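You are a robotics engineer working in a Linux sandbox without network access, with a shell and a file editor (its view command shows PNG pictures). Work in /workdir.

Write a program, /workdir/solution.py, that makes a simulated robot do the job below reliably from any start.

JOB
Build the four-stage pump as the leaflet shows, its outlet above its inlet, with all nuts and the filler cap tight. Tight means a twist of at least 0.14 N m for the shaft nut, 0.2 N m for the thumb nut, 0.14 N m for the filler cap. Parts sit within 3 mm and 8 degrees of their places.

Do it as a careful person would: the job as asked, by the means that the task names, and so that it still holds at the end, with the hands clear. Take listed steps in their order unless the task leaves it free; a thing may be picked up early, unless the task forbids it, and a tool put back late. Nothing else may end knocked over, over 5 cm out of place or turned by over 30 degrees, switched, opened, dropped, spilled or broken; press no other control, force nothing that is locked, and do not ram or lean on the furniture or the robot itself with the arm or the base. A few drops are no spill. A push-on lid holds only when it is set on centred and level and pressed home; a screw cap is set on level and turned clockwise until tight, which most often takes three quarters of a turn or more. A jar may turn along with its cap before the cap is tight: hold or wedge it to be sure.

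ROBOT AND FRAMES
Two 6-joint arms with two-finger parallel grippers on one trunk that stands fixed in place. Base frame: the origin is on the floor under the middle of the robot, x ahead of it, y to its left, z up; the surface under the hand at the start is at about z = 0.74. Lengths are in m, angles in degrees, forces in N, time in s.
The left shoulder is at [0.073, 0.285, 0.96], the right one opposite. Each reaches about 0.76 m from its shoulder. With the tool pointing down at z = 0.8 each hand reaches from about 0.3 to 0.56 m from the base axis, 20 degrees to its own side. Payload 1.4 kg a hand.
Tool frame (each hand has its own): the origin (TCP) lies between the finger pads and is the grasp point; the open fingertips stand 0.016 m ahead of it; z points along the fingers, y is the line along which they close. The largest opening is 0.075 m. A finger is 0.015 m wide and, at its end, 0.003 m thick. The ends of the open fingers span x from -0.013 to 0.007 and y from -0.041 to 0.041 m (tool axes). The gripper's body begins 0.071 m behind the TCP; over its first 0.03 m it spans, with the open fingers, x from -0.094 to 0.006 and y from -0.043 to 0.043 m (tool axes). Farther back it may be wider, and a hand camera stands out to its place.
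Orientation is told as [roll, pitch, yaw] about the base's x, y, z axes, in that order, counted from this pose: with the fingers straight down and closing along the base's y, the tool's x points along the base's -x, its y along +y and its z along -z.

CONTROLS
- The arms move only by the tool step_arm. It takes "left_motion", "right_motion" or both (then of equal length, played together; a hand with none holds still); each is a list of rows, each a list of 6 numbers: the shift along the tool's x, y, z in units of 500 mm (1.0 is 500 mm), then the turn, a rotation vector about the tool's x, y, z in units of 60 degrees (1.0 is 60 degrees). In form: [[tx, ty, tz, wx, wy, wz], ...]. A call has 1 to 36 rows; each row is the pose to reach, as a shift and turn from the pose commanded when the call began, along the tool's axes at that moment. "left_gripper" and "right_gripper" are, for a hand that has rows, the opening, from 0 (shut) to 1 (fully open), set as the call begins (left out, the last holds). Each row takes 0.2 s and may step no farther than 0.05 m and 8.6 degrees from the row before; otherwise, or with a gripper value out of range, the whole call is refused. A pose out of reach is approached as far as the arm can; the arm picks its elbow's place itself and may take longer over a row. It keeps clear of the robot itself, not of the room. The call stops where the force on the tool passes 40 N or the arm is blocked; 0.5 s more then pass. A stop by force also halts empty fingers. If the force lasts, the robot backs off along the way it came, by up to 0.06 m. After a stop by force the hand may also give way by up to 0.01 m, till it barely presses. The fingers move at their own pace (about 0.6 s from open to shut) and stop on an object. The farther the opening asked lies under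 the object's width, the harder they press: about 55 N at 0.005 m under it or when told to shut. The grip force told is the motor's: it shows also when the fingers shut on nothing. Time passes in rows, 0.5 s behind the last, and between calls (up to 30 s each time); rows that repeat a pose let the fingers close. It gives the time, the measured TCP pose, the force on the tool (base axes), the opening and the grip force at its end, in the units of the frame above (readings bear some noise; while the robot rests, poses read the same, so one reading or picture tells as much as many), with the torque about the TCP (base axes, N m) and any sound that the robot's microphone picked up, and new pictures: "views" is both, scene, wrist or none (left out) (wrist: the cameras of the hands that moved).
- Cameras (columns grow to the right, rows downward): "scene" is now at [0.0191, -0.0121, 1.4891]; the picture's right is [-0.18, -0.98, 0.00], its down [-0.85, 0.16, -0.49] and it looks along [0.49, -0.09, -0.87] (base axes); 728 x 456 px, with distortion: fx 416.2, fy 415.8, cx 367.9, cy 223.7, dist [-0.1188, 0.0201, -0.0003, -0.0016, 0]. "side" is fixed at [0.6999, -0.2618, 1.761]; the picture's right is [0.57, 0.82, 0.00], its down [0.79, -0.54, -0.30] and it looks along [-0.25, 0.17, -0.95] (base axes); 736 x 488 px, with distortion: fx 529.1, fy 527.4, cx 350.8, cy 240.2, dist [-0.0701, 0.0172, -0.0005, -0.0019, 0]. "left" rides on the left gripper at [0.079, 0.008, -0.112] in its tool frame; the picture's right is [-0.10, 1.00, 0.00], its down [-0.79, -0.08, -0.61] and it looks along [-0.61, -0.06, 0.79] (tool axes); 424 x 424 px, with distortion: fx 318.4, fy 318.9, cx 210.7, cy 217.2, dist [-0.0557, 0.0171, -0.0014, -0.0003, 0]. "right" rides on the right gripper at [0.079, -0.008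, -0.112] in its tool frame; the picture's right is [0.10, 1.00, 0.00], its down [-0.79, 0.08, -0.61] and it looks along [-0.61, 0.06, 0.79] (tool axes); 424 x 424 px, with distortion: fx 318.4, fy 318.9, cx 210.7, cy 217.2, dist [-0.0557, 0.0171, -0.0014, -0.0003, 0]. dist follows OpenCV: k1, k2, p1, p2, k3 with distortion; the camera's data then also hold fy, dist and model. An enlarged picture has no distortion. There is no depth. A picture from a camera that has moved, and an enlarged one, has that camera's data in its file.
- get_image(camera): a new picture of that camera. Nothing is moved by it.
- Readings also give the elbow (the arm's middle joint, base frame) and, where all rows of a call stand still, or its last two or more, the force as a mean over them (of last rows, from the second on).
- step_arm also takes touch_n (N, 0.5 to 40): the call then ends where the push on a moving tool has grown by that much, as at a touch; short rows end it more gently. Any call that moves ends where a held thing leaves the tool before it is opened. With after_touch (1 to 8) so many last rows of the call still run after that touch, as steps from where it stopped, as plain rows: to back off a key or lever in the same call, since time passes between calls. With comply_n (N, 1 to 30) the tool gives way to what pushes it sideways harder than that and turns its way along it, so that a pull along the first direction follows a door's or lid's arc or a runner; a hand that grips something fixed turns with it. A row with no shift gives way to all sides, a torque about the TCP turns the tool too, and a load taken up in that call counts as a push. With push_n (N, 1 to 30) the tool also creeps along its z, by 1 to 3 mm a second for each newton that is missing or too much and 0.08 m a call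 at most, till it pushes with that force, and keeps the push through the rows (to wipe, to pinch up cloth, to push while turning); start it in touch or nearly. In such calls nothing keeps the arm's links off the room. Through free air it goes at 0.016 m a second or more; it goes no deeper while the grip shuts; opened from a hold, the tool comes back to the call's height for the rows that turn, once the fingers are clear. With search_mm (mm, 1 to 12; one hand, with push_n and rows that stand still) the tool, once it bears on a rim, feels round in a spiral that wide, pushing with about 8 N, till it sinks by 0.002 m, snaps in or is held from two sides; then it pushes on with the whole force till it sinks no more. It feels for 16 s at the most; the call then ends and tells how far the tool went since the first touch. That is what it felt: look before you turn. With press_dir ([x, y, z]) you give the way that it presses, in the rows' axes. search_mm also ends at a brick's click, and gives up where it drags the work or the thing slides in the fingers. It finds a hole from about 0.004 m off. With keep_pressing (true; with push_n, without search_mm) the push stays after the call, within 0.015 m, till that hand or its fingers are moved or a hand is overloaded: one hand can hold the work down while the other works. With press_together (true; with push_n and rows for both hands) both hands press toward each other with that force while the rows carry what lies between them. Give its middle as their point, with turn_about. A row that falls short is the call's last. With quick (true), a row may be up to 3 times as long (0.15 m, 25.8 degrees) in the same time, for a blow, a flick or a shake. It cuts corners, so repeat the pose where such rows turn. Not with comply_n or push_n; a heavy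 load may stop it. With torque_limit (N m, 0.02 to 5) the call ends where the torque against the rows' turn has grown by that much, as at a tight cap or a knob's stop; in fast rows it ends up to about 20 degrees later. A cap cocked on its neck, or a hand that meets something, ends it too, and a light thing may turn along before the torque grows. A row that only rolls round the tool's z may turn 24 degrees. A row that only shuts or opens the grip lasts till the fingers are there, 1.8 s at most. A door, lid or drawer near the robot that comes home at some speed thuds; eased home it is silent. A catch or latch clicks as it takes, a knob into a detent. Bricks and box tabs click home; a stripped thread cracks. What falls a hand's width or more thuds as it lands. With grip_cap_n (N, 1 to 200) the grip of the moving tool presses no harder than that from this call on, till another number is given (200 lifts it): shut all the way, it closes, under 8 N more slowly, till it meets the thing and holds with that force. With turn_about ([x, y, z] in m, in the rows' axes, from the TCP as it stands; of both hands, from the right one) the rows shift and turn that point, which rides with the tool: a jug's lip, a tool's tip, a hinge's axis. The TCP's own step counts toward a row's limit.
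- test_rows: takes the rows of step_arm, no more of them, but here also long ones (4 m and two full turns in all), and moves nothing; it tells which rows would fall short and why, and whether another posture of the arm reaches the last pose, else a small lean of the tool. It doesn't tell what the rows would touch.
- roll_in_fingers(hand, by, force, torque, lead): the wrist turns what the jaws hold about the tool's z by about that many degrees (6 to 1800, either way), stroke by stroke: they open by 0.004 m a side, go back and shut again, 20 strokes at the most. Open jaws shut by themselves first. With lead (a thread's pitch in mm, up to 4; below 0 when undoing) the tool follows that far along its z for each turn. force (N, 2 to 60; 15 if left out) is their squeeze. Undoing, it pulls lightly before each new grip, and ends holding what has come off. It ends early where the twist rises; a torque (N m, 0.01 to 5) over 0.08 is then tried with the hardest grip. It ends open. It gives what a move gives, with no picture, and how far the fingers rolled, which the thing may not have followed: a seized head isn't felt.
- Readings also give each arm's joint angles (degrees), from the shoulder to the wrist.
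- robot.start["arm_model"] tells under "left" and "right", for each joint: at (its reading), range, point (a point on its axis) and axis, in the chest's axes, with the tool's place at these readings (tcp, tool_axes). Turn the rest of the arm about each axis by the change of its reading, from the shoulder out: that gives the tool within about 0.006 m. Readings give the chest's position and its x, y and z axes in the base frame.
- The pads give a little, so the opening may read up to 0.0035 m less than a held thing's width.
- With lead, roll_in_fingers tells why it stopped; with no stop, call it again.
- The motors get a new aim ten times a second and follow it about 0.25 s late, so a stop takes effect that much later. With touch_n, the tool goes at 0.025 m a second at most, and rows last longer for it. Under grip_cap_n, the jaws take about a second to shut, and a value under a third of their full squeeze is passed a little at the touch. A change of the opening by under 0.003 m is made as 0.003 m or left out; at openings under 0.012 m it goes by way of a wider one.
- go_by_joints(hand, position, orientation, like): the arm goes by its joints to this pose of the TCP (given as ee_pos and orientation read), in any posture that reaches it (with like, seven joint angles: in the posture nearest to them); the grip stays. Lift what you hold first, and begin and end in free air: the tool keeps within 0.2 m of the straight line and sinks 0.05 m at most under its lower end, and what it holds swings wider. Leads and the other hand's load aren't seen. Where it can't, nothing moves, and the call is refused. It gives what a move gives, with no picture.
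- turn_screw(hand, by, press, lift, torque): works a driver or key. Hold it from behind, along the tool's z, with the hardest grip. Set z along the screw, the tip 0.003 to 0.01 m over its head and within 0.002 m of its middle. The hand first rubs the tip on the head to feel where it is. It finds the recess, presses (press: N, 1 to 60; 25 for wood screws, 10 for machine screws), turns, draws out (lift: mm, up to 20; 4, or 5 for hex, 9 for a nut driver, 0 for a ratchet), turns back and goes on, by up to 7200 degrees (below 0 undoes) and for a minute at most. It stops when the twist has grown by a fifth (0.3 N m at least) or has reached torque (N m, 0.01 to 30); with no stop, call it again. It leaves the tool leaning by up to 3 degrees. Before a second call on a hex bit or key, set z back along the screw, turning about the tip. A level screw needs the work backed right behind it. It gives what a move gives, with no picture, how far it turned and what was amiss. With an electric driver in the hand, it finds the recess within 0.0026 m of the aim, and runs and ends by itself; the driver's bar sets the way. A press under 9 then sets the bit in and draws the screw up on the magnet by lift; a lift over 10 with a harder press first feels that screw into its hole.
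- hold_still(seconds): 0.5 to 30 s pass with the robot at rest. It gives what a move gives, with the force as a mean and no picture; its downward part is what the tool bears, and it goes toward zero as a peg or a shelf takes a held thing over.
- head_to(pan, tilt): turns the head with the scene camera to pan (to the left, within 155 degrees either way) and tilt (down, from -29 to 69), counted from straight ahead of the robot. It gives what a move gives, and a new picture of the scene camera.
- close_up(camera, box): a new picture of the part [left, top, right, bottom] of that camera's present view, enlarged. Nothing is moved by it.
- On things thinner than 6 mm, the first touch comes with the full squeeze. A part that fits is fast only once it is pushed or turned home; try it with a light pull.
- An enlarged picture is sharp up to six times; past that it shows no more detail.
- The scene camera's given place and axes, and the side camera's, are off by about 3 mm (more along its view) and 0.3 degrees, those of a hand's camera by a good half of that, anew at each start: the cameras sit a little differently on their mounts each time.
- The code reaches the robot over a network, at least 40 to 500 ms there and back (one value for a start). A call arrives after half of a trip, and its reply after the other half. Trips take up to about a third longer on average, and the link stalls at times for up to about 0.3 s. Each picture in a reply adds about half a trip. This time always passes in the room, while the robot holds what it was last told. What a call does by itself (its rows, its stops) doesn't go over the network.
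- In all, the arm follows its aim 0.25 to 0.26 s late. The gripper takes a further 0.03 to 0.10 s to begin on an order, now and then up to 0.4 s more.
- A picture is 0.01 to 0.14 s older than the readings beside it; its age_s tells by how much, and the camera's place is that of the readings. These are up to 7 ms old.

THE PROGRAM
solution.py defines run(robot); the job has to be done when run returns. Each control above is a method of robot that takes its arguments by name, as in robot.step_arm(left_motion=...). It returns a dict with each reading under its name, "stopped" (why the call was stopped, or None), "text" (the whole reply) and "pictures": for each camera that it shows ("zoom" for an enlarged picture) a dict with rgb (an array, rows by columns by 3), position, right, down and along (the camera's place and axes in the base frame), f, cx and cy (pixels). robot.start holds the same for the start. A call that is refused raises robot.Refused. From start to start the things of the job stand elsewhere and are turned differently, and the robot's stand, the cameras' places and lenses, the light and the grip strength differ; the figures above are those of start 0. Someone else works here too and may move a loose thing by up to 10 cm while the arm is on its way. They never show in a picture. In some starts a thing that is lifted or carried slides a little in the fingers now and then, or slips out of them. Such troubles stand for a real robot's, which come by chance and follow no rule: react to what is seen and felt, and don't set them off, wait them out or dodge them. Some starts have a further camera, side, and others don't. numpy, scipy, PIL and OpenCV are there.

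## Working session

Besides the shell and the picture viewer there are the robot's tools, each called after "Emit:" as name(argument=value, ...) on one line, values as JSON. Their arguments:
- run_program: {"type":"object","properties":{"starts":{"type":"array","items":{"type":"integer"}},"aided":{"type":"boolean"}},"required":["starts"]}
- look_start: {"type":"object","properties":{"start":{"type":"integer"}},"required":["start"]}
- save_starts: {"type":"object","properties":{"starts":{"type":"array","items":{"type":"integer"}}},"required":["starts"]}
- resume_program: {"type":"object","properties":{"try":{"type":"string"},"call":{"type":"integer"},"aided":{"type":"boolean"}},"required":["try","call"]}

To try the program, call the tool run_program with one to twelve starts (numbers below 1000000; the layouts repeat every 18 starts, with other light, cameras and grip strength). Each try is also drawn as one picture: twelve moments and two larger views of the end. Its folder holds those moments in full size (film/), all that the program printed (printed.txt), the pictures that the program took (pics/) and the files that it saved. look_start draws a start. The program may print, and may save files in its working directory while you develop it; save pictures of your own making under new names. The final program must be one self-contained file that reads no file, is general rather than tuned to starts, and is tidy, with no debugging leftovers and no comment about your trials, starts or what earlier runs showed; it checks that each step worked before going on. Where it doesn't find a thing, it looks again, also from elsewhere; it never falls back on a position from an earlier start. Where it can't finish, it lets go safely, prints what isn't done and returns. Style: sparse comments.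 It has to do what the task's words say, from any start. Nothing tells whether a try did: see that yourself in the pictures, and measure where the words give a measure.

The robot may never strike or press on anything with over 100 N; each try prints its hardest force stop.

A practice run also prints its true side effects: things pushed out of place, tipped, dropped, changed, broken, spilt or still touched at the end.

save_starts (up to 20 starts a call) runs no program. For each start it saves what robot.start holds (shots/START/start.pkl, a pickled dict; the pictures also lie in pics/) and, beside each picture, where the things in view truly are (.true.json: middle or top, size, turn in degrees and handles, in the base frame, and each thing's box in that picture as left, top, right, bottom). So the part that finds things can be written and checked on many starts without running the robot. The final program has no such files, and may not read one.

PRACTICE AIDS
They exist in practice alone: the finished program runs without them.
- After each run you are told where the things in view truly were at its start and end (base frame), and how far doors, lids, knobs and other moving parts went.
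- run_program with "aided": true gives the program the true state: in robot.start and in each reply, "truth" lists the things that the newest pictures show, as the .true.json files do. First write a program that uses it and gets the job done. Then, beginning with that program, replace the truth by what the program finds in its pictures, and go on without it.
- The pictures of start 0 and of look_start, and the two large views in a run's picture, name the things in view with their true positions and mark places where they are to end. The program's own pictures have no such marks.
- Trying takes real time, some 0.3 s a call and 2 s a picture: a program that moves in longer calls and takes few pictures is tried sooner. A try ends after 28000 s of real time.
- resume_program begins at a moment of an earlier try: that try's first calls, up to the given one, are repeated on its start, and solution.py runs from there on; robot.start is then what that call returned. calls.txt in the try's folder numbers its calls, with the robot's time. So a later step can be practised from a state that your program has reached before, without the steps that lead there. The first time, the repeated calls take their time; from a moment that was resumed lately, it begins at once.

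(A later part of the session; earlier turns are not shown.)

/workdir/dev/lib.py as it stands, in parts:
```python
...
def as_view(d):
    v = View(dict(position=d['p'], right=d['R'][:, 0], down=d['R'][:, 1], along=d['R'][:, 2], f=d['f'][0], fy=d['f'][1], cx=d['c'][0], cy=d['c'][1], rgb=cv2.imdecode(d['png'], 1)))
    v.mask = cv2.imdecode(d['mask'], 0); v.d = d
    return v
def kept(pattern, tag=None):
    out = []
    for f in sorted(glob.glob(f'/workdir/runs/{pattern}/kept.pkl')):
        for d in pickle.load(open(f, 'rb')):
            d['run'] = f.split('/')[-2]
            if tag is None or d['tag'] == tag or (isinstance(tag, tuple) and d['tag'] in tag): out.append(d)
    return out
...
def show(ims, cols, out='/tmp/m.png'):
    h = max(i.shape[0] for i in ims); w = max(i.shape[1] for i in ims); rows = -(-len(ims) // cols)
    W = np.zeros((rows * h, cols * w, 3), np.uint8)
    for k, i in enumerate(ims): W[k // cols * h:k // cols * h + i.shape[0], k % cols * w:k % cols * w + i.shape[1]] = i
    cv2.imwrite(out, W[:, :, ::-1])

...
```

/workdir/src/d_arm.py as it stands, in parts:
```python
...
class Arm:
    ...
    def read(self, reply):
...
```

```bash
cd /workdir; cat src/g_survey.py src/h_job.py
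```

```text
# ---------------------------------------------------------------- surveying the table

CELL = 0.002

# Colour of a part's top against the table's: log brightness, redness and blueness; the ring where it is read.
LOOKS = {}


def largest(mask):
    """Cells (row, column) of the largest patch of a mask."""
    _, labels, stats, _ = cv2.connectedComponentsWithStats(mask.astype(np.uint8))
    return np.argwhere(labels == 1 + np.argmax(stats[1:, 4])) if len(stats) > 1 else np.zeros((0, 2), int)


def disc(radius):
    return cv2.getStructuringElement(cv2.MORPH_ELLIPSE, (2 * radius + 1,) * 2)


def tint(rgb):
    r, g, b = np.moveaxis(np.log(rgb + 8.0), -1, 0)
    return np.stack([g, r - g, b - g], -1)


class Chart:
    """A picture laid flat on the table, in colours relative to the table's."""

    ORIGIN = np.array([0.2, -0.7])
    SHAPE = (340, 720)

    def __init__(self, view, level):
        self.view, self.level = view, level
        points = self.place(np.stack(np.indices(self.SHAPE), -1))
        self.valid = view.shows(points)
        colours = tint(view.sample(points))
        self.table = np.median(colours[self.valid & (np.abs(points[..., 0] - 0.5) < 0.22)], axis=0)
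        self.colours = colours - self.table
        self.light, self.red, self.blue = np.moveaxis(self.colours, -1, 0)

    def place(self, cells):
        xy = self.ORIGIN + np.asarray(cells) * CELL
        return np.concatenate([xy, np.full(xy.shape[:-1] + (1,), self.level)], -1)

    def hull(self, cells, grow=0):
        mask = np.zeros(self.SHAPE, np.uint8)
        if len(cells) > 2:
            cv2.fillConvexPoly(mask, cv2.convexHull(np.round(cells[:, ::-1]).astype(np.int32)), 1)
        return (cv2.dilate(mask, disc(grow)) if grow > 0 else cv2.erode(mask, disc(-grow))) > 0

    def shade(self, points, grow=1):
        """The cells that a convex thing hides."""
        return self.hull((self.view.on_level(self.view.pixel(points), self.level)[:, :2] - self.ORIGIN) / CELL, grow)

    def green(self):
        return self.valid & (self.red < -0.6)

    def tray(self):
        return largest(self.valid & (self.blue - self.red > 0.8) & (self.blue > 0.45) & (self.light > -0.9))

    def leaflet(self):
        white = self.valid & (self.light > 0.1) & (self.blue > 0.1) & (self.red > -0.25)
        cells = largest(cv2.morphologyEx(white.astype(np.uint8), cv2.MORPH_CLOSE, disc(2)) * (np.indices(self.SHAPE)[0] > 220))
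        return cells if len(cells) > 1500 else cells[:0]

    def things(self, hidden):
        """The cells that show the table or the tray's floor, and those among them that something covers."""
        plain = self.valid & (np.abs(self.light) < 0.35) & (np.abs(self.red) < 0.08) & (np.abs(self.blue) < 0.12)
        plain = cv2.morphologyEx(plain.astype(np.uint8), cv2.MORPH_OPEN, disc(4)) > 0
        tray = self.tray()
        floor = self.hull(tray, -4)
        table = self.hull(largest(plain), -3) & ~self.hull(tray, 3) & ~self.hull(self.leaflet(), 6)
        covered = np.zeros(self.SHAPE, bool)
        for region, ground in ((table, plain), (floor, floor & (self.blue - self.red > 0.8))):
            weight = (region & ground).astype(np.float32)[..., None]
            smooth = cv2.GaussianBlur(np.dstack([self.colours * weight, weight]), (0, 0), 12)
            odd = np.linalg.norm((self.colours - smooth[..., :3] / (smooth[..., 3:] + 1e-4)) * [1, 1.5, 1.5], axis=-1)
            covered |= region & (odd > (0.16 if region is table else 0.3))
        seen = (table | floor) & self.valid & ~hidden
        covered = cv2.morphologyEx((covered & seen).astype(np.uint8), cv2.MORPH_CLOSE, disc(2))
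        return seen, ndimage.binary_fill_holes(covered)


# ---------------------------------------------------------------- the job

PITCH = 0.00125


def widened(cov, shift, turn):
    return np.linalg.cholesky(cov + slack(shift, turn) ** 2)


class Job:
    def __init__(self, robot):
        self.robot = robot
        self.arms = [Arm(robot, hand) for hand in ("left", "right")]
        self.bench = self.planner = None

    # ------------------------------------------------------------ getting about

    def go(self, arm, goal, without=None, **options):
        """Moves to a posture by the shortest way that is clear."""
        def with_lifts(q):
            p, R = arm.pose(q)
            back = unit((arm.link.base - p) * [1, 1, 0])
            along = -unit(R[:, 2] * [1, 1, 0] - R[:, 0] * [1, 1, 0])
            shifts = [0.05 * UP, 0.05 * along + 0.01 * UP, 0.07 * (along + UP), 0.12 * UP,
                      0.12 * back + (1.02 - p[2]) * UP, (1.06 - p[2]) * UP]
            return [q] + [lifted for lifted in (arm.nearest(p + shift, R) for shift in shifts) if arm.link.margin(lifted) > 0]

        load = arm.held and arm.held.balls()
        routes = [np.array([arm.q, a, b, goal]) for a in with_lifts(arm.q) for b in with_lifts(goal)]
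        routes.sort(key=lambda route: np.linalg.norm(np.diff(route, axis=0) * [2, 2, 2, 1, 1, 0.5], axis=1).sum())
        best, spare = None, -np.inf
        for route in routes:
            p, R = arm.pose(resampled(route, 3 * (0.5 - 0.5 * np.cos(np.linspace(0, np.pi, 70)))))
            gap = self.bench.clearance(p, R, arm.width, without, load)
            ends = [gap[k] - 0.002 + 0.15 * np.linalg.norm(p - p[k], axis=1) for k in (0, -1)]
            room = (gap - np.minimum(np.minimum(*ends), 0.025)).min()
            if room > spare:
                best, spare = route, room
            if spare >= 0:
                break
        log("go", arm.hand, "spare %.1f" % (spare * 1e3), "route", [k for k, r in enumerate(routes) if r is best])
        if not arm.follow(best[1:], **options):
            raise Trouble("the arm was stopped: %s" % arm.reply["stopped"])

    def park(self, arm):
        if np.abs(arm.q - arm.home).max() > 5 * DEG:
            self.go(arm, arm.home, speed=0.24)

    def view_from(self, arm, target, distance, turn=0.0, lean=25.0, roll=0.0):
        """Moves the hand's camera to where it sees the target past the fingers."""
        extra = np.stack(np.meshgrid([0, -12, 12, -25, 25], [0, 8, 16, 26], [0, 0.03, 0.06, 0.1, 0.15]), -1).reshape(-1, 3)
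        R = leaning(bearing(target - arm.link.base) + turn + extra[:, 0], lean + extra[:, 1]) @ about(2, roll * DEG)
        p = target - R @ arm.mount[1] @ unit(np.array([0, -0.3, 1])) * (distance + extra[:, 2:]) - R @ arm.mount[0]
        cost = self.bench.strain(arm, p, R, arm.width, least=0.02) + np.abs(extra) @ [0.02, 0.04, 10]
        if not np.isfinite(cost.min()):
            raise Trouble("there is no place to look from")
        self.go(arm, arm.angles(p[cost.argmin()], R[cost.argmin()]))

    # ------------------------------------------------------------ looking

    def calibrate(self, arm):
        bench = self.bench
        for turn, lean, distance, roll in ((0, 25, 0.32, 0), (-25, 40, 0.26, 0), (25, 20, 0.26, 0), (30, 45, 0.26, 12),
                                           (-25, 15, 0.28, -12), (0, 35, 0.22, 0)):
            self.view_from(arm, bench.at(0, 0.04), distance, turn, lean, roll)
            view = arm.look(box_points(bench.at(0, 0.09), [0.09, 0.1, 0.11]))
            fit = search_model(view, bench.edges(), bench.t, bench.R, arm.uncertainty(bench.t))
            if fit.score > 0.4:
                arm.learn(view, fit, bench.t, bench.R)
            log("calib", arm.hand, "%.2f" % fit.score, (fit.t - bench.t) * 1e3)
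        ok = arm.find_fingers()
        log("fingers", ok, arm.finger_shift * 1e3, arm.errors[:6] / DEG)

    def sight(self, arm, part, cov=None):
        """Measures a loose part with the hand's camera."""
        period = part.size.period
        if cov is None:
            B = arm.uncertainty(part.t)
            B, yaws = widened(B @ B.T, [4, 4, 1], [0.3, 0.3, 5]), np.arange(0, period, 10) if period < 360 else [0]
        else:
            B, yaws = widened(cov, 0.9, [0.4, 0.4, 1]), [0]
        view = arm.look(part.outline(0.012 if cov is None else 0.005))
        fit = max((fit_model(view, part_edges(part.name), part.t, about(2, yaw * DEG) @ part.R, B) for yaw in yaws),
                  key=lambda fit: fit.score)
        log("sight", part.name, "%.2f" % fit.score, (fit.t - part.t) * 1e3, rotvec(fit.R) / DEG)
        keep("sight", view, name=part.name, t=fit.t, Rt=fit.R, score=fit.score)
        if fit.score < 0.35:
            raise Trouble("the %s is not where it was" % part.name)
        part.t, part.R = fit.t, upright(fit.R) @ fit.R
        return fit.cov

    def see_held(self, arm):
        """Measures how the part lies in the fingers."""
        held = arm.held
        p, R = arm.pose()
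        view = arm.look(p + held.outline(0.006) @ R.T)
        p, R = arm.pose()
        B = np.kron(np.eye(2), R) @ slack([1.0, 0.5, 1.0], [1, 3, 1])
        fit = search_model(view, part_edges(held.name), p + R @ held.t, R @ held.R, B, 0.4, 6)
        t, axes = (fit.t - p) @ R, R.T @ fit.R
        log("held", held.name, "%.2f" % fit.score, (t - held.t) * 1e3, rotvec(axes @ held.R.T) / DEG)
        keep("held", view, name=held.name, t=fit.t, Rt=fit.R, score=fit.score)
        if fit.score > 0.3:
            held.t, held.R = t, axes
        return fit.score > 0.3

    def see_pump(self, arm, height):
        """The pump's pose as this arm finds it from where it is."""
        bench = self.bench
        view = arm.look(box_points(bench.at(0, height), [0.03, 0.06, 0.07]))
        if arm.held:
            p, R = arm.pose()
            view.cover(p + arm.held.outline(0.001) @ R.T)
        B = arm.uncertainty(bench.t)
        fit = search_model(view, bench.edges(), bench.t, bench.R, widened(B @ B.T, 0.7, 0.1), 0.45, 4)
        log("pump", "%.2f" % fit.score, (fit.t + fit.R[:, 2] * height - bench.at(0, height)) * 1e3, rotvec(fit.R @ bench.R.T) / DEG)
        keep("pump", view, t=fit.t, Rt=fit.R, score=fit.score, built=[(b.name, b.t, b.R) for b in bench.built], bench=(bench.t, bench.R))
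        return view, (fit if fit.score > 0.35 else Fit(bench.t, bench.R))

    def see_on_post(self, arm, place, heights):
        """The pump as found from here, and the height of a part's foot on its post, if it is near one of these."""
        size = KINDS[place.name]
        _, pump = self.see_pump(arm, min(max(heights) + 0.02, 0.17))
        yaws = [place.yaw] if place.yaw is not None else np.arange(0, size.period, 7) if place.torque else [0]
        guesses = [Part(place.name, pump.t + pump.R @ [0, place.y, z], pump.R @ about(2, yaw * DEG)) for z in heights for yaw in yaws]
        view = arm.look(np.vstack([part.outline(0.008) for part in guesses]))
        fit = Fit(pump.t, pump.R)
        for part in guesses:
            fit = max(fit, fit_model(view, self.bench.edges_of(part, pump), part.t, part.R, slack([0.6, 0.6, 2], [1, 1, 3])),
                      key=lambda fit: fit.score)
            if fit.score > 0.6:
                break
        t = (fit.t - pump.t) @ pump.R
        log("on post", place.name, "%.2f" % fit.score, t * 1e3, rotvec(fit.R) / DEG)
        keep("post", view, name=place.name, t=fit.t, Rt=fit.R, score=fit.score)
        return pump, (t[2] if fit.score > 0.35 else None)

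    # ------------------------------------------------------------ handling

    def hover(self, plan):
        arm, part = plan.arm, plan.part
        for other in self.arms:
            if other is not arm:
                self.park(other)
        p, R = grasp_pose(part.name, part.t, plan.pick, plan.lean)
        self.go(arm, arm.nearest(p + (part.size.height + 0.035) * UP, R), grip=0.075)
        return self.sight(arm, part)

    def pick(self, plan, cov):
        arm, part, size = plan.arm, plan.part, plan.part.size
        p, R = grasp_pose(part.name, part.t, plan.pick, plan.lean)
        self.go(arm, arm.nearest(p + (size.height - size.tips + 0.008) * UP, R), speed=0.08, grip=size.opening)
        self.sight(arm, part, cov)
        p, R = grasp_pose(part.name, part.t, plan.pick, plan.lean)
        arm.settle(*arm.pose(arm.nearest(p + (size.height - size.tips + 0.004) * UP, R)), within=0.0015)
        arm.straight(p, R, speed=0.04)
        miss = arm.settle(p, R)
        arm.grip(size.squeeze)
        log("gripped", part.name, "miss %.1f" % (miss * 1e3), "width %.1f" % (arm.width * 1e3), (arm.pose()[0] - p) * 1e3, arm.force)
        if not arm.holds(size):
            raise Trouble("the fingers missed the %s" % part.name)
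        p, R = arm.pose()
        arm.held = Part(part.name, (part.t - p) @ R * [1, 0, 1], R.T @ part.R)
        self.bench.loose.remove(part)
        arm.follow(arm.nearest(p + 0.025 * UP, R), speed=0.06)

    def carrying(self, arm, t, heading, yaw=None):
        """The tool's pose that has the held part upright at t."""
        held = arm.held
        R = leaning(heading, np.arctan2(-held.R[0, 2], -held.R[2, 2]) / DEG)
        R = upright(R @ held.R) @ R
        if yaw is not None:
            R = about(2, wrap(yaw - bearing((R @ held.R)[:, 0]), held.size.period) * DEG) @ R
        return t - R @ held.t, R

    def let_go(self, arm, width):
        arm.grip(width)
        arm.held = None

    def set_down(self, arm, spot, heading):
        self.go(arm, arm.angles(*self.carrying(arm, spot + 0.015 * UP, heading)))
        self.see_held(arm)
        for z in (0.005, 0.001, -0.003, -0.006):
            p, R = self.carrying(arm, spot + z * UP, heading)
            arm.straight(p, R, speed=0.03)
            if arm.pose()[0][2] > p[2] + 0.002:
                break
        p, R = arm.pose()
        part = Part(arm.held.name, p + R @ arm.held.t, upright(R @ arm.held.R) @ R @ arm.held.R)
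        log("set down", part.name, (part.t - spot) * 1e3)
        self.let_go(arm, part.size.opening)
        self.bench.loose.append(part)
        arm.follow(arm.nearest(p + (part.size.height + 0.01) * UP, R), speed=0.06)

    def fetch(self, place):
        """Takes a part in a grip that suits its place, setting it down on the way if need be."""
        for _ in range(4):
            plan = self.planner.best(place, [part for part in self.bench.loose if part.name == place.name])
            if not np.isfinite(plan.cost):
                raise Trouble("the %s is out of reach" % place.name)
            cov = self.hover(plan)
            plan = self.planner.refined(plan, place)
            log("plan", place.name, plan.arm.hand, {k: np.round(v, 3).tolist() for k, v in vars(plan).items() if k not in ("arm", "part", "cell", "turn") and v is not None})
            if np.isfinite(plan.cost):
                self.pick(plan, cov)
                if plan.spot is None:
                    return plan
                self.set_down(plan.arm, plan.spot, plan.place)
        raise Trouble("there is no good grip on the %s" % place.name)

    # ------------------------------------------------------------ putting parts on

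    def line_up(self, arm, place, heading):
        """Brings the held part right over its post; gives the tool's pose for each height and turn of the part."""
        pump = Fit(self.bench.t, self.bench.R)

        def pose_at(z, turn=0.0):
            yaw = None if place.yaw is None else bearing(pump.R[:, 0]) + place.yaw + turn
            return self.carrying(arm, pump.t + pump.R @ [0, place.y, z], heading + turn, yaw)

        self.go(arm, arm.angles(*pose_at(place.entry + HOVER)))
        for _ in range(3):
            self.see_held(arm)
            _, pump = self.see_pump(arm, place.entry - 0.02)
            goal = pose_at(place.entry + 0.004)
            if np.linalg.norm(arm.pose()[0] - goal[0]) < 0.0012:
                break
            arm.straight(*goal, speed=0.03)
            miss = arm.settle(*goal)
            log("lined up %.1f" % (miss * 1e3))
        return pose_at

    def wiggle(self, arm, pose_at, z, radius, twist):
        """Rubs round in a circle while bearing lightly down."""
        path = []
        for angle in np.arange(30, 721, 30):
            size = min(1, angle / 120, (720 - angle) / 120)
            p, R = pose_at(z, twist * size * np.sin(angle * DEG / 2))
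            path.append(arm.angles(p + radius * size * toward(angle), R))
        arm.follow(path, speed=0.01, spin=12)

    def lower(self, arm, place, pose_at, goal):
        """Lowers the held part along its post, easing it past what it catches on; gives the height reached."""
        def height():
            return goal + arm.pose()[0][2] - pose_at(goal)[0][2]

        marks = np.r_[place.entry - np.array([0.003, 0.01, 0.018, 0.026, 0.045]), place.seat + np.array([0.02, 0.01])]
        last = goal - (0.002 if goal < place.rest + 0.001 else 0)
        for z in sorted(marks[(marks > goal + 0.003) & (marks < place.entry)], reverse=True) + [last]:
            arm.straight(*pose_at(z), speed=0.03)
            log("lower %.1f" % (z * 1e3), (arm.pose()[0] - pose_at(z)[0]) * 1e3, arm.force)
            for radius, twist in ((0.0015, 4), (0.003, 10), (0, 0)):
                if height() < max(z, goal) + 0.0025:
                    break
                if not radius:
                    return height()
                self.wiggle(arm, pose_at, max(z, height() - 0.004), radius, twist * (place.name == "impeller"))
                arm.straight(*pose_at(z), speed=0.03)
                log("wiggled", (arm.pose()[0] - pose_at(z)[0]) * 1e3, arm.force)
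        return height()

    def put_on(self, place):
        plan = self.fetch(place)
        arm = plan.arm
        for _ in range(3):
            pose_at = self.line_up(arm, place, plan.place)
            z = self.lower(arm, place, pose_at, plan.lowest)
            if z < max(place.entry - 0.004, place.rest + 0.0025):
                break
            arm.straight(*pose_at(place.entry + HOVER), speed=0.04)
        else:
            raise Trouble("the %s does not go onto its post" % place.name)
        if place.torque:
            free = self.planner.turning_room(arm, place, plan.lean)[:plan.cell[1]][::-1]
            turn = min(90, 5 * np.argmin(np.r_[free, False]))
            log("first turn", turn, "z %.1f" % (z * 1e3))
            arm.follow([arm.angles(*pose_at(z - 0.0015, -a)) for a in np.linspace(0, turn, 10)[1:]], spin=30, torque_limit=place.torque)
        self.let_go(arm, KINDS[place.name].release)
        return arm

    def inspect(self, arm, place):
        """Height of a part on its post, seen from the front; None if it is not there."""
        heights = np.arange(place.seat, place.entry, 0.005)
        for turn, distance in ((0, 0.2), (25 * arm.side, 0.22)):
            self.view_from(arm, self.bench.at(place.y, place.seat + 0.02), distance, turn, 30)
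            for guesses in (heights[:3], heights[3:]):
                z = self.see_on_post(arm, place, guesses)[1] if len(guesses) else None
                if z is not None:
                    return z
        return None

    def press_home(self, arm, place, z):
        """Bears on a hanging part on both sides of its post and rubs it down."""
        size, bench = KINDS[place.name], self.bench
        width, top = {"diffuser": (0.03, size.height), "impeller": (0.022, 0.009), "head": (0.036, HEAD.top * MM)}.get(
            place.name, (0.013, size.height))
        headings, leans = self.planner.headings, np.arange(20, 66, 2.5)[:, None]

        def bearing_on(pump, z, heading, lean):
            R = leaning(heading, lean)
            return pump.t + pump.R @ [0, place.y, z + top] - R @ CORNER, R

        cost = sum(bench.strain(arm, *bearing_on(bench, height, headings, leans), width, least=-0.002) for height in (z, place.seat))
        i, k = np.unravel_index((cost + (HEADINGS / 30) ** 2 + leans / 40).argmin(), cost.shape)
        if not np.isfinite(cost[i, k]):
            raise Trouble("the %s hangs out of reach" % place.name)
        self.go(arm, arm.angles(*bearing_on(bench, z + 0.012, headings[k], leans[i, 0])), grip=width + 0.012)
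        _, pump = self.see_pump(arm, z + 0.04)

        def pose_at(z, turn=0.0):
            return bearing_on(pump, z, headings[k] + turn, leans[i, 0])

        arm.settle(*pose_at(z + 0.004), within=0.001)
        arm.grip(width)
        self.wiggle(arm, pose_at, z - 0.003, 0.002, 10 * (place.name == "impeller"))
        arm.straight(*pose_at(max(place.seat - 0.002, z - 0.008)), speed=0.02)
        arm.straight(*pose_at(z + 0.01), speed=0.05, grip=width + 0.012)

    def tighten(self, at_hand, place, z, until=None):
        """Turns a nut down stroke by stroke, until two strokes in a row stop at its torque."""
        size, bench = KINDS[place.name], self.bench
        arm, lean, first, last = self.planner.strokes(place, at_hand)
        log("strokes", arm.hand, lean, first, last)
        if arm is not at_hand:
            self.park(at_hand)
        headings = np.linspace(last, first, 3)
        posts = np.tile(bench.at(place.y, place.seat), (3, 1))

        def pose_at(z, heading):
            post = [np.interp(heading, headings, axis) for axis in posts.T]
            return grasp_pose(place.name, post + (z - place.seat) * UP, heading, lean)

        def swing(z, start, end, **options):
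            return arm.follow([arm.angles(*pose_at(z, a)) for a in np.linspace(start, end, 16)[1:]], **options)

        for k, heading in enumerate(headings):
            if k:
                swing(z + 0.02, headings[k - 1], heading)
            else:
                self.go(arm, arm.nearest(*pose_at(z + 0.02, heading)), grip=size.opening)
            _, pump = self.see_pump(arm, min(z, 0.17))
            posts[k] = pump.t + pump.R @ [0, place.y, place.seat]
        arm.straight(*pose_at(z, first), speed=0.04)

        stops, turned, unseen = 0, 0.0, np.inf
        while turned < 720 + 1.5 * 360 * (place.rest - place.seat) / PITCH:
            if unseen > 500 or until and z < until + 0.001:
                pump, seen = self.see_on_post(arm, place, [z])
                posts[2] = pump.t + pump.R @ [0, place.y, place.seat]
                z, unseen = seen or z, 0.0
            end = last if until is None else max(last, first - (z - until) / PITCH * 360)
            if end > first - 15:
                break
            arm.grip(size.squeeze)
            if not arm.holds(size):
                raise Trouble("the fingers missed the %s" % place.name)
            free = swing(z - 0.0015, first, end, spin=40 if z > place.seat + 0.0012 else 25, torque_limit=place.torque)
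            heading = bearing(-arm.pose()[1][:, 0])
            log("stroke z %.1f" % (z * 1e3), "to %.0f" % heading, free, (arm.pose()[0] - pose_at(z, heading)[0]) * 1e3, arm.force, arm.torque, arm.width)
            turned, unseen = turned + first - heading, unseen + first - heading
            z = max(z - (first - heading) / 360 * PITCH, place.seat)
            arm.grip(size.opening)
            stops = 0 if free else stops + 1
            if stops > 1 and first - heading < 30 or stops > 4 or end > last:
                break
            swing(z, heading, first, spin=42)
        return arm, stops > 1
```

```bash
cd /workdir; cat dev/harness.py dev/common.py dev/lib.py dev/build.sh dev/l.sh dev/sub.py; cat /tmp/a.py; cat /tmp/p.py
```

```text
# ===== dev harness =====
import pickle, time, sys, traceback, io
np.set_printoptions(precision=2, suppress=True, linewidth=200)
RAW = []; KEPT = []; CALLS = [0]; CKPT = {}; LOG = []; CLOCK = [0]
def keep(tag, view, **k):
    d = dict(tag=tag, png=cv2.imencode('.png', view.rgb)[1], p=view.p, R=view.R, f=view.f, c=view.c, call=CALLS[0], mask=cv2.imencode('.png', view.mask)[1]); d.update(k); KEPT.append(d)
def log(*a):
    LOG.append('%4d %5.0f ' % (CALLS[0], CLOCK[0]) + ' '.join(str(x) for x in a))
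def sounds(arm):
    return ''
class Proxy:
    def __init__(s, robot): s._r = robot; s.start = robot.start; s.Refused = robot.Refused; s.truth = robot.start.get('truth'); s.seen = set()
    def __getattr__(s, name):
        f = getattr(s._r, name)
        def call(**k):
            CALLS[0] += 1
            r = f(**k)
            RAW.append((CALLS[0], name, {k: v for k, v in r.items() if k not in ('pictures', 'text', 'truth')}, {k: (v['position'], v['right'], v['down'], v['along']) for k, v in r.get('pictures', {}).items()}))
            CLOCK[0] = r.get('clock', CLOCK[0])
            if r.get('truth'): s.truth = r['truth']
            extra = [l for l in r['text'].split('\n') if not l.startswith(('clock', 'left_', 'right_', 'left joints', 'right joints', 'chest', 'head pan')) and l.strip()]
            if name != 'close_up' and (extra or r.get('stopped')): log('   >>', name, r.get('stopped'), ' | '.join(extra)[:300])
            return r
        return call
class _P(pickle.Pickler):
    def persistent_id(s, o):
        if isinstance(o, Proxy): return 'robot'
        if isinstance(o, type) and globals().get(o.__name__) is o and o is not SimpleNamespace: return o.__name__
def checkpoint(tag, state):
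    b = io.BytesIO(); _P(b).dump(state); CKPT[tag] = (CALLS[0], b.getvalue()); log('CHECKPOINT', tag, CALLS[0])
def restore(run, tag, robot):
    n, b = pickle.load(open(f'/workdir/runs/{run}/ckpt.pkl', 'rb'))[tag]
    class U(pickle.Unpickler):
        def persistent_load(s, k): return robot if k == 'robot' else globals()[k]
    CALLS[0] = n
    return U(io.BytesIO(b)).load()
def run(robot):
    t0 = time.time()
    try: main(Proxy(robot))
    except Exception:
        log(traceback.format_exc()); print(traceback.format_exc()[-500:])
    pickle.dump(KEPT, open('kept.pkl', 'wb')); pickle.dump(MOVES, open('moves.pkl', 'wb')); pickle.dump(RAW, open('raw.pkl', 'wb')); pickle.dump(CKPT, open('ckpt.pkl', 'wb')); open('log.txt', 'w').write('\n'.join(LOG) + '\n')
    print('calls', CALLS[0], 'real %.0f' % (time.time() - t0), 'cpu %.0f' % time.process_time())
MOVES = []
_follow = Arm.follow
def _logged(self, path, **k):
    before = (self.aim, self.q); r = _follow(self, path, **k)
    MOVES.append((CALLS[0], self.hand, before[0], before[1], np.atleast_2d(path)[-1], self.aim, self.q, k.get('speed', .2), k.get('keep', 1), self.held and self.held.name))
    return r
Arm.follow = _logged

KIND = {'shaft seal': 'seal', 'shaft sleeve': 'sleeve', 'rod collar': 'collar', 'outlet head': 'head'}
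def setup(robot):
    job = Job(robot)
    for a in job.arms: a.jump(a.home)
    scene = View(robot.head_to(pan=0, tilt=56)['pictures']['scene'])
    hsv=cv2.cvtColor(scene.rgb,cv2.COLOR_RGB2HSV)
    m=((hsv[...,0]>65)&(hsv[...,0]<95)&(hsv[...,1]>90)&(hsv[...,2]>30)).astype(np.uint8)
    m=cv2.morphologyEx(m,cv2.MORPH_CLOSE,np.ones((5,5)))
    n,l,st,ce=cv2.connectedComponentsWithStats(m)
    b=scene.on_level(ce[1+np.argmax(st[1:,4])],0.762)+[0.008,0.002,0]; b[2]=0.74
    v = View(robot.close_up(camera='scene', box=scene.box_round(box_points(b + 0.07 * UP, [.07, .09, .1])))['pictures']['zoom'])
    f = search_model(v, base_edges, b, EYE, slack([7, 7, .1], [0.02, 0.02, 2])); log('pump', f.t * 1e3, rotvec(f.R) / DEG, f.score)
    t = f.t; b = job.bench = Bench(f.t, f.R)
    off = t - [np.round((t[0] - .49) / .05) * .05 + .49, np.round(t[1] / .05) * .05, t[2]]
    for x in robot.start['truth']: b.loose.append(Part(KIND.get(x['name'], x['name']), np.array(x['centre'][:2] + [x['foot_top_z'][0]]) + off, about(2, (x['yaw'] + 90 * (x['name'] == 'outlet head')) * DEG)))
    g = lambda n: [p.t for p in b.loose if p.name == n]; d = (g('shaft nut')[0] - g('seal')[0]) / 4; c = g('collar')[0]; d[2] = 0
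    b.loose += [Part('thumb nut', c + 2 * d), Part('thumb nut', c + 3 * d), Part('cap', c + 4 * d)]
    m = (c + g('shaft nut')[0]) / 2; b.tray = [[m[0], m[1], .14, .06, bearing(d), 0, .752]]
    job.planner = Planner(b, job.arms)
    for a in job.arms: job.calibrate(a); job.park(a)
    return job
def nut_z(job, arm, place, z):
    view, pump = job.see_pump(arm, z)
    part = Part(place.name, pump.t + pump.R @ [0, place.y, z], pump.R)
    view = arm.look(part.outline(0.008))
    fit = max((fit_model(view, part_edges(part.name), part.t, about(2, y * DEG), slack([0.5, 0.5, 2], [1, 1, 3])) for y in np.arange(0, part.size.period, 6)), key=lambda f: f.score)
    t = (fit.t - pump.t) @ pump.R
    keep('nut', view, name=place.name, t=fit.t, Rt=fit.R, score=fit.score)
    log('NUT %.2f' % fit.score, t * 1e3, rotvec(fit.R) / DEG)
    return t[2]
import glob, pickle, sys, time
for f in sorted(glob.glob('/workdir/src/*.py')): exec(compile(open(f).read(), f, 'exec'))
np.set_printoptions(precision=4, suppress=True, linewidth=200)
def as_view(d):
    v = View(dict(position=d['p'], right=d['R'][:, 0], down=d['R'][:, 1], along=d['R'][:, 2], f=d['f'][0], fy=d['f'][1], cx=d['c'][0], cy=d['c'][1], rgb=cv2.imdecode(d['png'], 1)))
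    v.mask = cv2.imdecode(d['mask'], 0); v.d = d
    return v
def kept(pattern, tag=None):
    out = []
    for f in sorted(glob.glob(f'/workdir/runs/{pattern}/kept.pkl')):
        for d in pickle.load(open(f, 'rb')):
            d['run'] = f.split('/')[-2]
            if tag is None or d['tag'] == tag or (isinstance(tag, tuple) and d['tag'] in tag): out.append(d)
    return out
def drawn(v, *models, scale=1, gamma=1, label=None):
    im = cv2.resize((255 * (v.rgb / 255.) ** gamma).astype(np.uint8), None, fx=scale, fy=scale, interpolation=cv2.INTER_CUBIC if scale >= 1 else cv2.INTER_AREA)
    for k, (model, t, R) in enumerate(models):
        cam = v.seen_from(t, R); E = model(cam[0]); E = E[v.shows(E[:, :3], cam)]
        for q in v.pixel(E[:, :3], cam): cv2.circle(im, tuple(np.round(((q + .5) * scale - .5) * 16).astype(int)), 16, [(255, 255, 0), (255, 0, 255), (0, 255, 255)][k % 3], -1, cv2.LINE_AA, 4)
    if label: cv2.putText(im, label, (3, 13), 0, .45, (0, 0, 0), 3); cv2.putText(im, label, (3, 13), 0, .45, (255, 255, 255), 1)
    return im
def show(ims, cols, out='/tmp/m.png'):
    h = max(i.shape[0] for i in ims); w = max(i.shape[1] for i in ims); rows = -(-len(ims) // cols)
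    W = np.zeros((rows * h, cols * w, 3), np.uint8)
    for k, i in enumerate(ims): W[k // cols * h:k // cols * h + i.shape[0], k % cols * w:k % cols * w + i.shape[1]] = i
    cv2.imwrite(out, W[:, :, ::-1])

# ---- bundle fit of dimensions
_unhidden = unhidden
class Replay:
    mode = None; keep = None
def unhidden(E, eye, *a, **k):
    if Replay.mode == 'play': return E[Replay.keep]
    tagged = _unhidden(np.c_[E, np.arange(len(E))], eye, *a, **k)
    Replay.keep = tagged[:, -1].astype(int)
    return tagged[:, :-1]
def bundle(items, get, put, sigma, spans=(6, 5, 4, 3, 3, 3), shared=True):
    """items: dicts v, model, t, R, B (twist prior about t0,R0), group"""
    x0 = get().copy(); x = x0.copy(); n = len(x)
    for it in items: it.setdefault('t0', it['t']); it.setdefault('R0', it['R'])
    for span in spans:
        H = np.diag(1 / sigma ** 2); g = (x0 - x) / sigma ** 2; back = []; allr = []
        for it in items:
            v = it['v']; cam = v.seen_from(it['t'], it['R']); Replay.mode = None; put(x)
            E = it['model'](cam[0]); ok = v.shows(E[:, :3], cam); E = E[ok]
            u, nr, tg = edge_pixels(v, E, cam); off, st = find_steps(v, E, u, nr, tg, span + 1)
            j = np.argmax(st / (st.max(1, keepdims=True) + 1e-6) / (1 + (off / span * 2) ** 2), 1); i = np.arange(len(j)); r = off[i, j]
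            w = st[i, j] / (st[i, j] + .02) / (1 + (r / (span / 3)) ** 2) ** 2 / 1.0
            Replay.mode = 'play'; J = np.zeros((len(E), n))
            for k in range(n):
                y = x.copy(); y[k] += sigma[k] * 1e-3; put(y); E2 = it['model'](cam[0])
                if len(E2) == len(ok): J[:, k] = ((v.pixel(E2[ok, :3], cam) - u) * nr).sum(1) / (sigma[k] * 1e-3)
            Replay.mode = None
            A = np.einsum('ni,nij->nj', nr, pixel_motion(v, E[:, :3], it['t'], it['R']))
            P = np.linalg.inv(it['B'] @ it['B'].T); e = np.r_[it['t0'] - it['t'], rotvec(it['R0'] @ it['R'].T)]
            Haa = np.linalg.inv((A * w[:, None]).T @ A + P); Hax = (A * w[:, None]).T @ J; ga = A.T @ (w * r) + P @ e
            H += (J * w[:, None]).T @ J - Hax.T @ Haa @ Hax; g += J.T @ (w * r) - Hax.T @ Haa @ ga; back.append((Haa, Hax, ga)); allr.append(r); it['r'] = r
        dx = np.linalg.solve(H, g); x = x + dx
        for it, (Haa, Hax, ga) in zip(items, back): it['t'], it['R'] = twisted(it['t'], it['R'], Haa @ (ga - Hax @ dx))
        r = np.abs(np.concatenate(allr)); print('  span', span, 'median %.2f' % np.median(r), 'within 1px %.2f' % (r < 1).mean())
    put(x); return x, np.sqrt(np.diag(np.linalg.inv(H)))
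def ns_access(ns, fixed=(), sig={}, default=1.5):
    keys = list(vars(ns))
    def put(x):
        for k, v in zip(keys, x): setattr(ns, k, float(v))
    return (lambda: np.array([getattr(ns, k) for k in keys], float)), put, np.array([1e-3 if k in fixed else sig.get(k, default) for k in keys]), keys
def turned_access(kind):
    rims, walls, knurl = TURNED[kind]; slots = [(r, k) for r in rims for k in (0, 1)] + [(w, 0) for w in walls] + ([(knurl, 1)] if knurl else [])
    def put(x):
        for (o, k), v in zip(slots, x): o[k] = round(float(v), 6)
    sig = np.full(len(slots), .4)
    if knurl: sig[-1] = .01
    return (lambda: np.array([o[k] for o, k in slots], float)), put, sig
KIND = {'shaft seal': 'seal', 'shaft sleeve': 'sleeve', 'rod collar': 'collar', 'outlet head': 'head'}
def multi_yaw(v, model, t, B, yaws):
    return max((fit_model(v, model, t, about(2, y * DEG), B, count=2) for y in yaws), key=lambda f: f.score)
import json
PUMPS={0:(0.495,-0.05),1:(.495,0),11:(.495,0),6:(.495,.05),15:(.495,.05),2:(.495,.05),13:(.495,.05),4:(.495,.1),10:(.495,.1),12:(.495,.1),3:(.495,.1),5:(.495,.15),16:(.495,.15),7:(.395,.15),14:(.545,0),9:(.545,.05),8:(.595,.05),17:(.595,.1)}
def layout(i):
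    s=pickle.load(open(f'/workdir/shots/{i}/start.pkl','rb')); th=json.load(open(f'/workdir/shots/{i}/pics/000_scene.true.json'))['things']
    b=Bench(np.r_[PUMPS[i],.74]-[.005,0,0],EYE)
    for x in th: b.loose.append(Part(KIND.get(x['name'],x['name']),x['centre'][:2]+[x['foot_top_z'][0]],about(2,(x['yaw']+90*(x['name']=='outlet head'))*DEG)))
    g=lambda n:[p.t for p in b.loose if p.name==n]; d=(g('shaft nut')[0]-g('seal')[0])/4; c=g('collar')[0]
    b.loose+=[Part('thumb nut',c+2*d),Part('thumb nut',c+3*d),Part('cap',c+4*d)]
    m=(c+g('shaft nut')[0])/2; b.tray=[[m[0],m[1],.14,.06,bearing(d),0,.752]]
    return s,b
def log(*a): pass
def keep(*a, **k): pass
class Fake:
    def __init__(s, start): s.start = start
def offline(i):
    s, b = layout(i); job = Job(Fake(s)); job.bench = b
    return job
#!/bin/sh
cd /workdir; cat src/*.py dev/harness.py "$@" > solution.py; python3 -c "import ast;ast.parse(open('solution.py').read())"
#!/bin/sh
d=$(ls -d /workdir/runs/*/ | tail -1); echo $d; grep -v " go " ${d}log.txt | grep -v "lower.* None" | cut -c1-${1:-200}
def sub(f,*pairs):
    s=open('/workdir/src/'+f).read()
    for a,b in pairs:
        assert s.count(a)==1,(f,a,s.count(a))
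        s=s.replace(a,b)
    open('/workdir/src/'+f,'w').write(s)
exec(open('/workdir/dev/lib.py').read())
def scenes():
    for f in sorted(glob.glob('/workdir/runs/004_start*/pics/003_scene.png')):
        d=json.load(open(f.replace('.png','.json'))); d['rgb']=cv2.imread(f)[:,:,::-1]; yield int(f.split('start')[1].split('/')[0]),View(d)
    for d in kept('025*','scene'): yield int(d['run'].split('start')[1]),as_view(d)
ims=[]
for n,v in scenes():
    t0=time.time(); c=Chart(v,.74); seen,cov=c.things(np.zeros(c.SHAPE,bool))
    im=v.sample(c.place(np.stack(np.indices(c.SHAPE),-1))); im[~seen]*=.4; im[cov&~(cv2.erode(cov.astype(np.uint8),disc(1))>0)]=(255,0,255)
    print(n,c.table,len(c.tray()),len(c.leaflet()),time.time()-t0); ims.append(im[::-1,::-1].astype(np.uint8))
show([ims[k] for k in (0,1,3,6,10,12,14,16)],2)
exec(open('/workdir/dev/lib.py').read())
for i in map(int,sys.argv[1:]):
    job=offline(i); b=job.bench; t0=time.time(); P=Planner(b,job.arms); out=[]
    for place in STEPS:
        for k in range(3):
            parts=[p for p in b.loose if p.name==place.name]
            plan=P.best(place,parts); part=plan.part
            if not np.isfinite(plan.cost): out.append('%s NONE %s'%(place.name[:4],part.t[:2])); break
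            if plan.spot is None:
                out.append('%s %s%.0f L%.0f/%.0f f%.0f'%(place.name[:4],plan.arm.hand[0],plan.cost,plan.lean,plan.place,(plan.lowest-place.rest)*1e3)); break
            out.append('[%s%.0f>%.2f,%.2f]'%(plan.arm.hand[0],plan.cost,*plan.spot[:2])); part.t=plan.spot; part.R=about(2,(plan.place-plan.pick)*DEG)@part.R
        if place.torque:
            a,l,hi,lo=P.strokes(place,plan.arm); out[-1]+=' {%s L%.0f %.0f..%.0f}'%(a.hand[0],l,hi,lo)
        b.loose.remove(part); b.built.append(Part(place.name,b.at(place.y,place.seat)))
    print('layout',i,b.t[:2],'%.0fs'%(time.time()-t0),'; '.join(out))
```

```bash
cd /workdir; git add -A src dev >/dev/null 2>&1; git commit -qm "work in progress" ; ls runs | tail -12; ls runs/025_start*/ | head -20; cat /tmp/main.py; python3 /tmp/a.py; python3 - <<'E'
exec(open('/workdir/dev/lib.py').read())
ks=kept('025*','scene'); print([ (k['run'],list(k.keys())) for k in ks][:1]); print(ks[0]['truth'][0] if 'truth' in ks[0] else None)
show([as_view(k).rgb for k in ks[:4]],2)
E
```

```text
020_start0
021_start0
021_start4
021_start5
022_start0
023_start0
024_start0
025_start107
025_start20
025_start39
025_start67
025_start88
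runs/025_start107/:
calls.txt
ckpt.pkl
film
film.png
kept.pkl
log.txt
moves.pkl
pics
printed.txt
raw.pkl
solution.py

runs/025_start20/:
calls.txt
ckpt.pkl
film
film.png
kept.pkl
log.txt
def main(robot):
    job = Job(robot)
    for a in job.arms: a.jump(a.home)
    r = robot.head_to(pan=0, tilt=56); scene = View(r['pictures']['scene'])
    keep('scene', scene, truth=r.get('truth'), K=scene.K, dist=scene.dist)
    w, h = scene.size / 4
    for x in np.arange(130, 500, w * .62):
        for y in (125, 185, 245):
            keep('tile', View(robot.close_up(camera='scene', box=[float(x), float(y), float(x + w), float(y + h)])['pictures']['zoom']))
0 [ 5.0938  0.024  -0.1014] 310 0 0.15514349937438965
10 [ 5.1358  0.073  -0.2141] 72 8442 0.12811493873596191
11 [ 5.1533  0.0838 -0.1736] 28 8165 0.12958335876464844
12 [ 5.204   0.0057 -0.1266] 104 0 0.12895965576171875
14 [ 5.2204  0.0842 -0.2029] 38 9322 0.12429118156433105
15 [ 5.1475  0.0645 -0.1561] 53 12108 0.1325368881225586
17 [ 5.2781 -0.0232 -0.0907] 15 0 0.12938427925109863
4 [ 5.1299  0.0295 -0.1335] 103 0 0.12748050689697266
5 [ 5.0876  0.0694 -0.1752] 127 0 0.12781739234924316
7 [ 5.2883  0.0424 -0.142 ] 122 18741 0.12528395652770996
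8 [ 5.3799  0.0827 -0.1457] 29 9365 0.12535476684570312
9 [ 5.0999  0.0274 -0.1436] 399 0 0.13324284553527832
107 [ 5.2832  0.0186 -0.1215] 12 2691 0.1295328140258789
20 [ 5.2149  0.0543 -0.1435] 64 2927 0.1294252872467041
39 [ 5.0626  0.0434 -0.1427] 25 0 0.1403195858001709
67 [ 5.3132  0.0392 -0.1823] 46 12571 0.12595558166503906
88 [ 5.4806  0.0547 -0.1711] 1 0 0.13129854202270508
[('025_start107', ['tag', 'png', 'p', 'R', 'f', 'c', 'call', 'mask', 'truth', 'K', 'dist', 'run'])]
{'name': 'shaft seal', 'centre': [0.493, -0.044, 0.749], 'size': [0.024, 0.024, 0.011], 'yaw': -97.0, 'tilt': 0, 'foot_top_z': [0.744, 0.755]}bash: git: command not found
```

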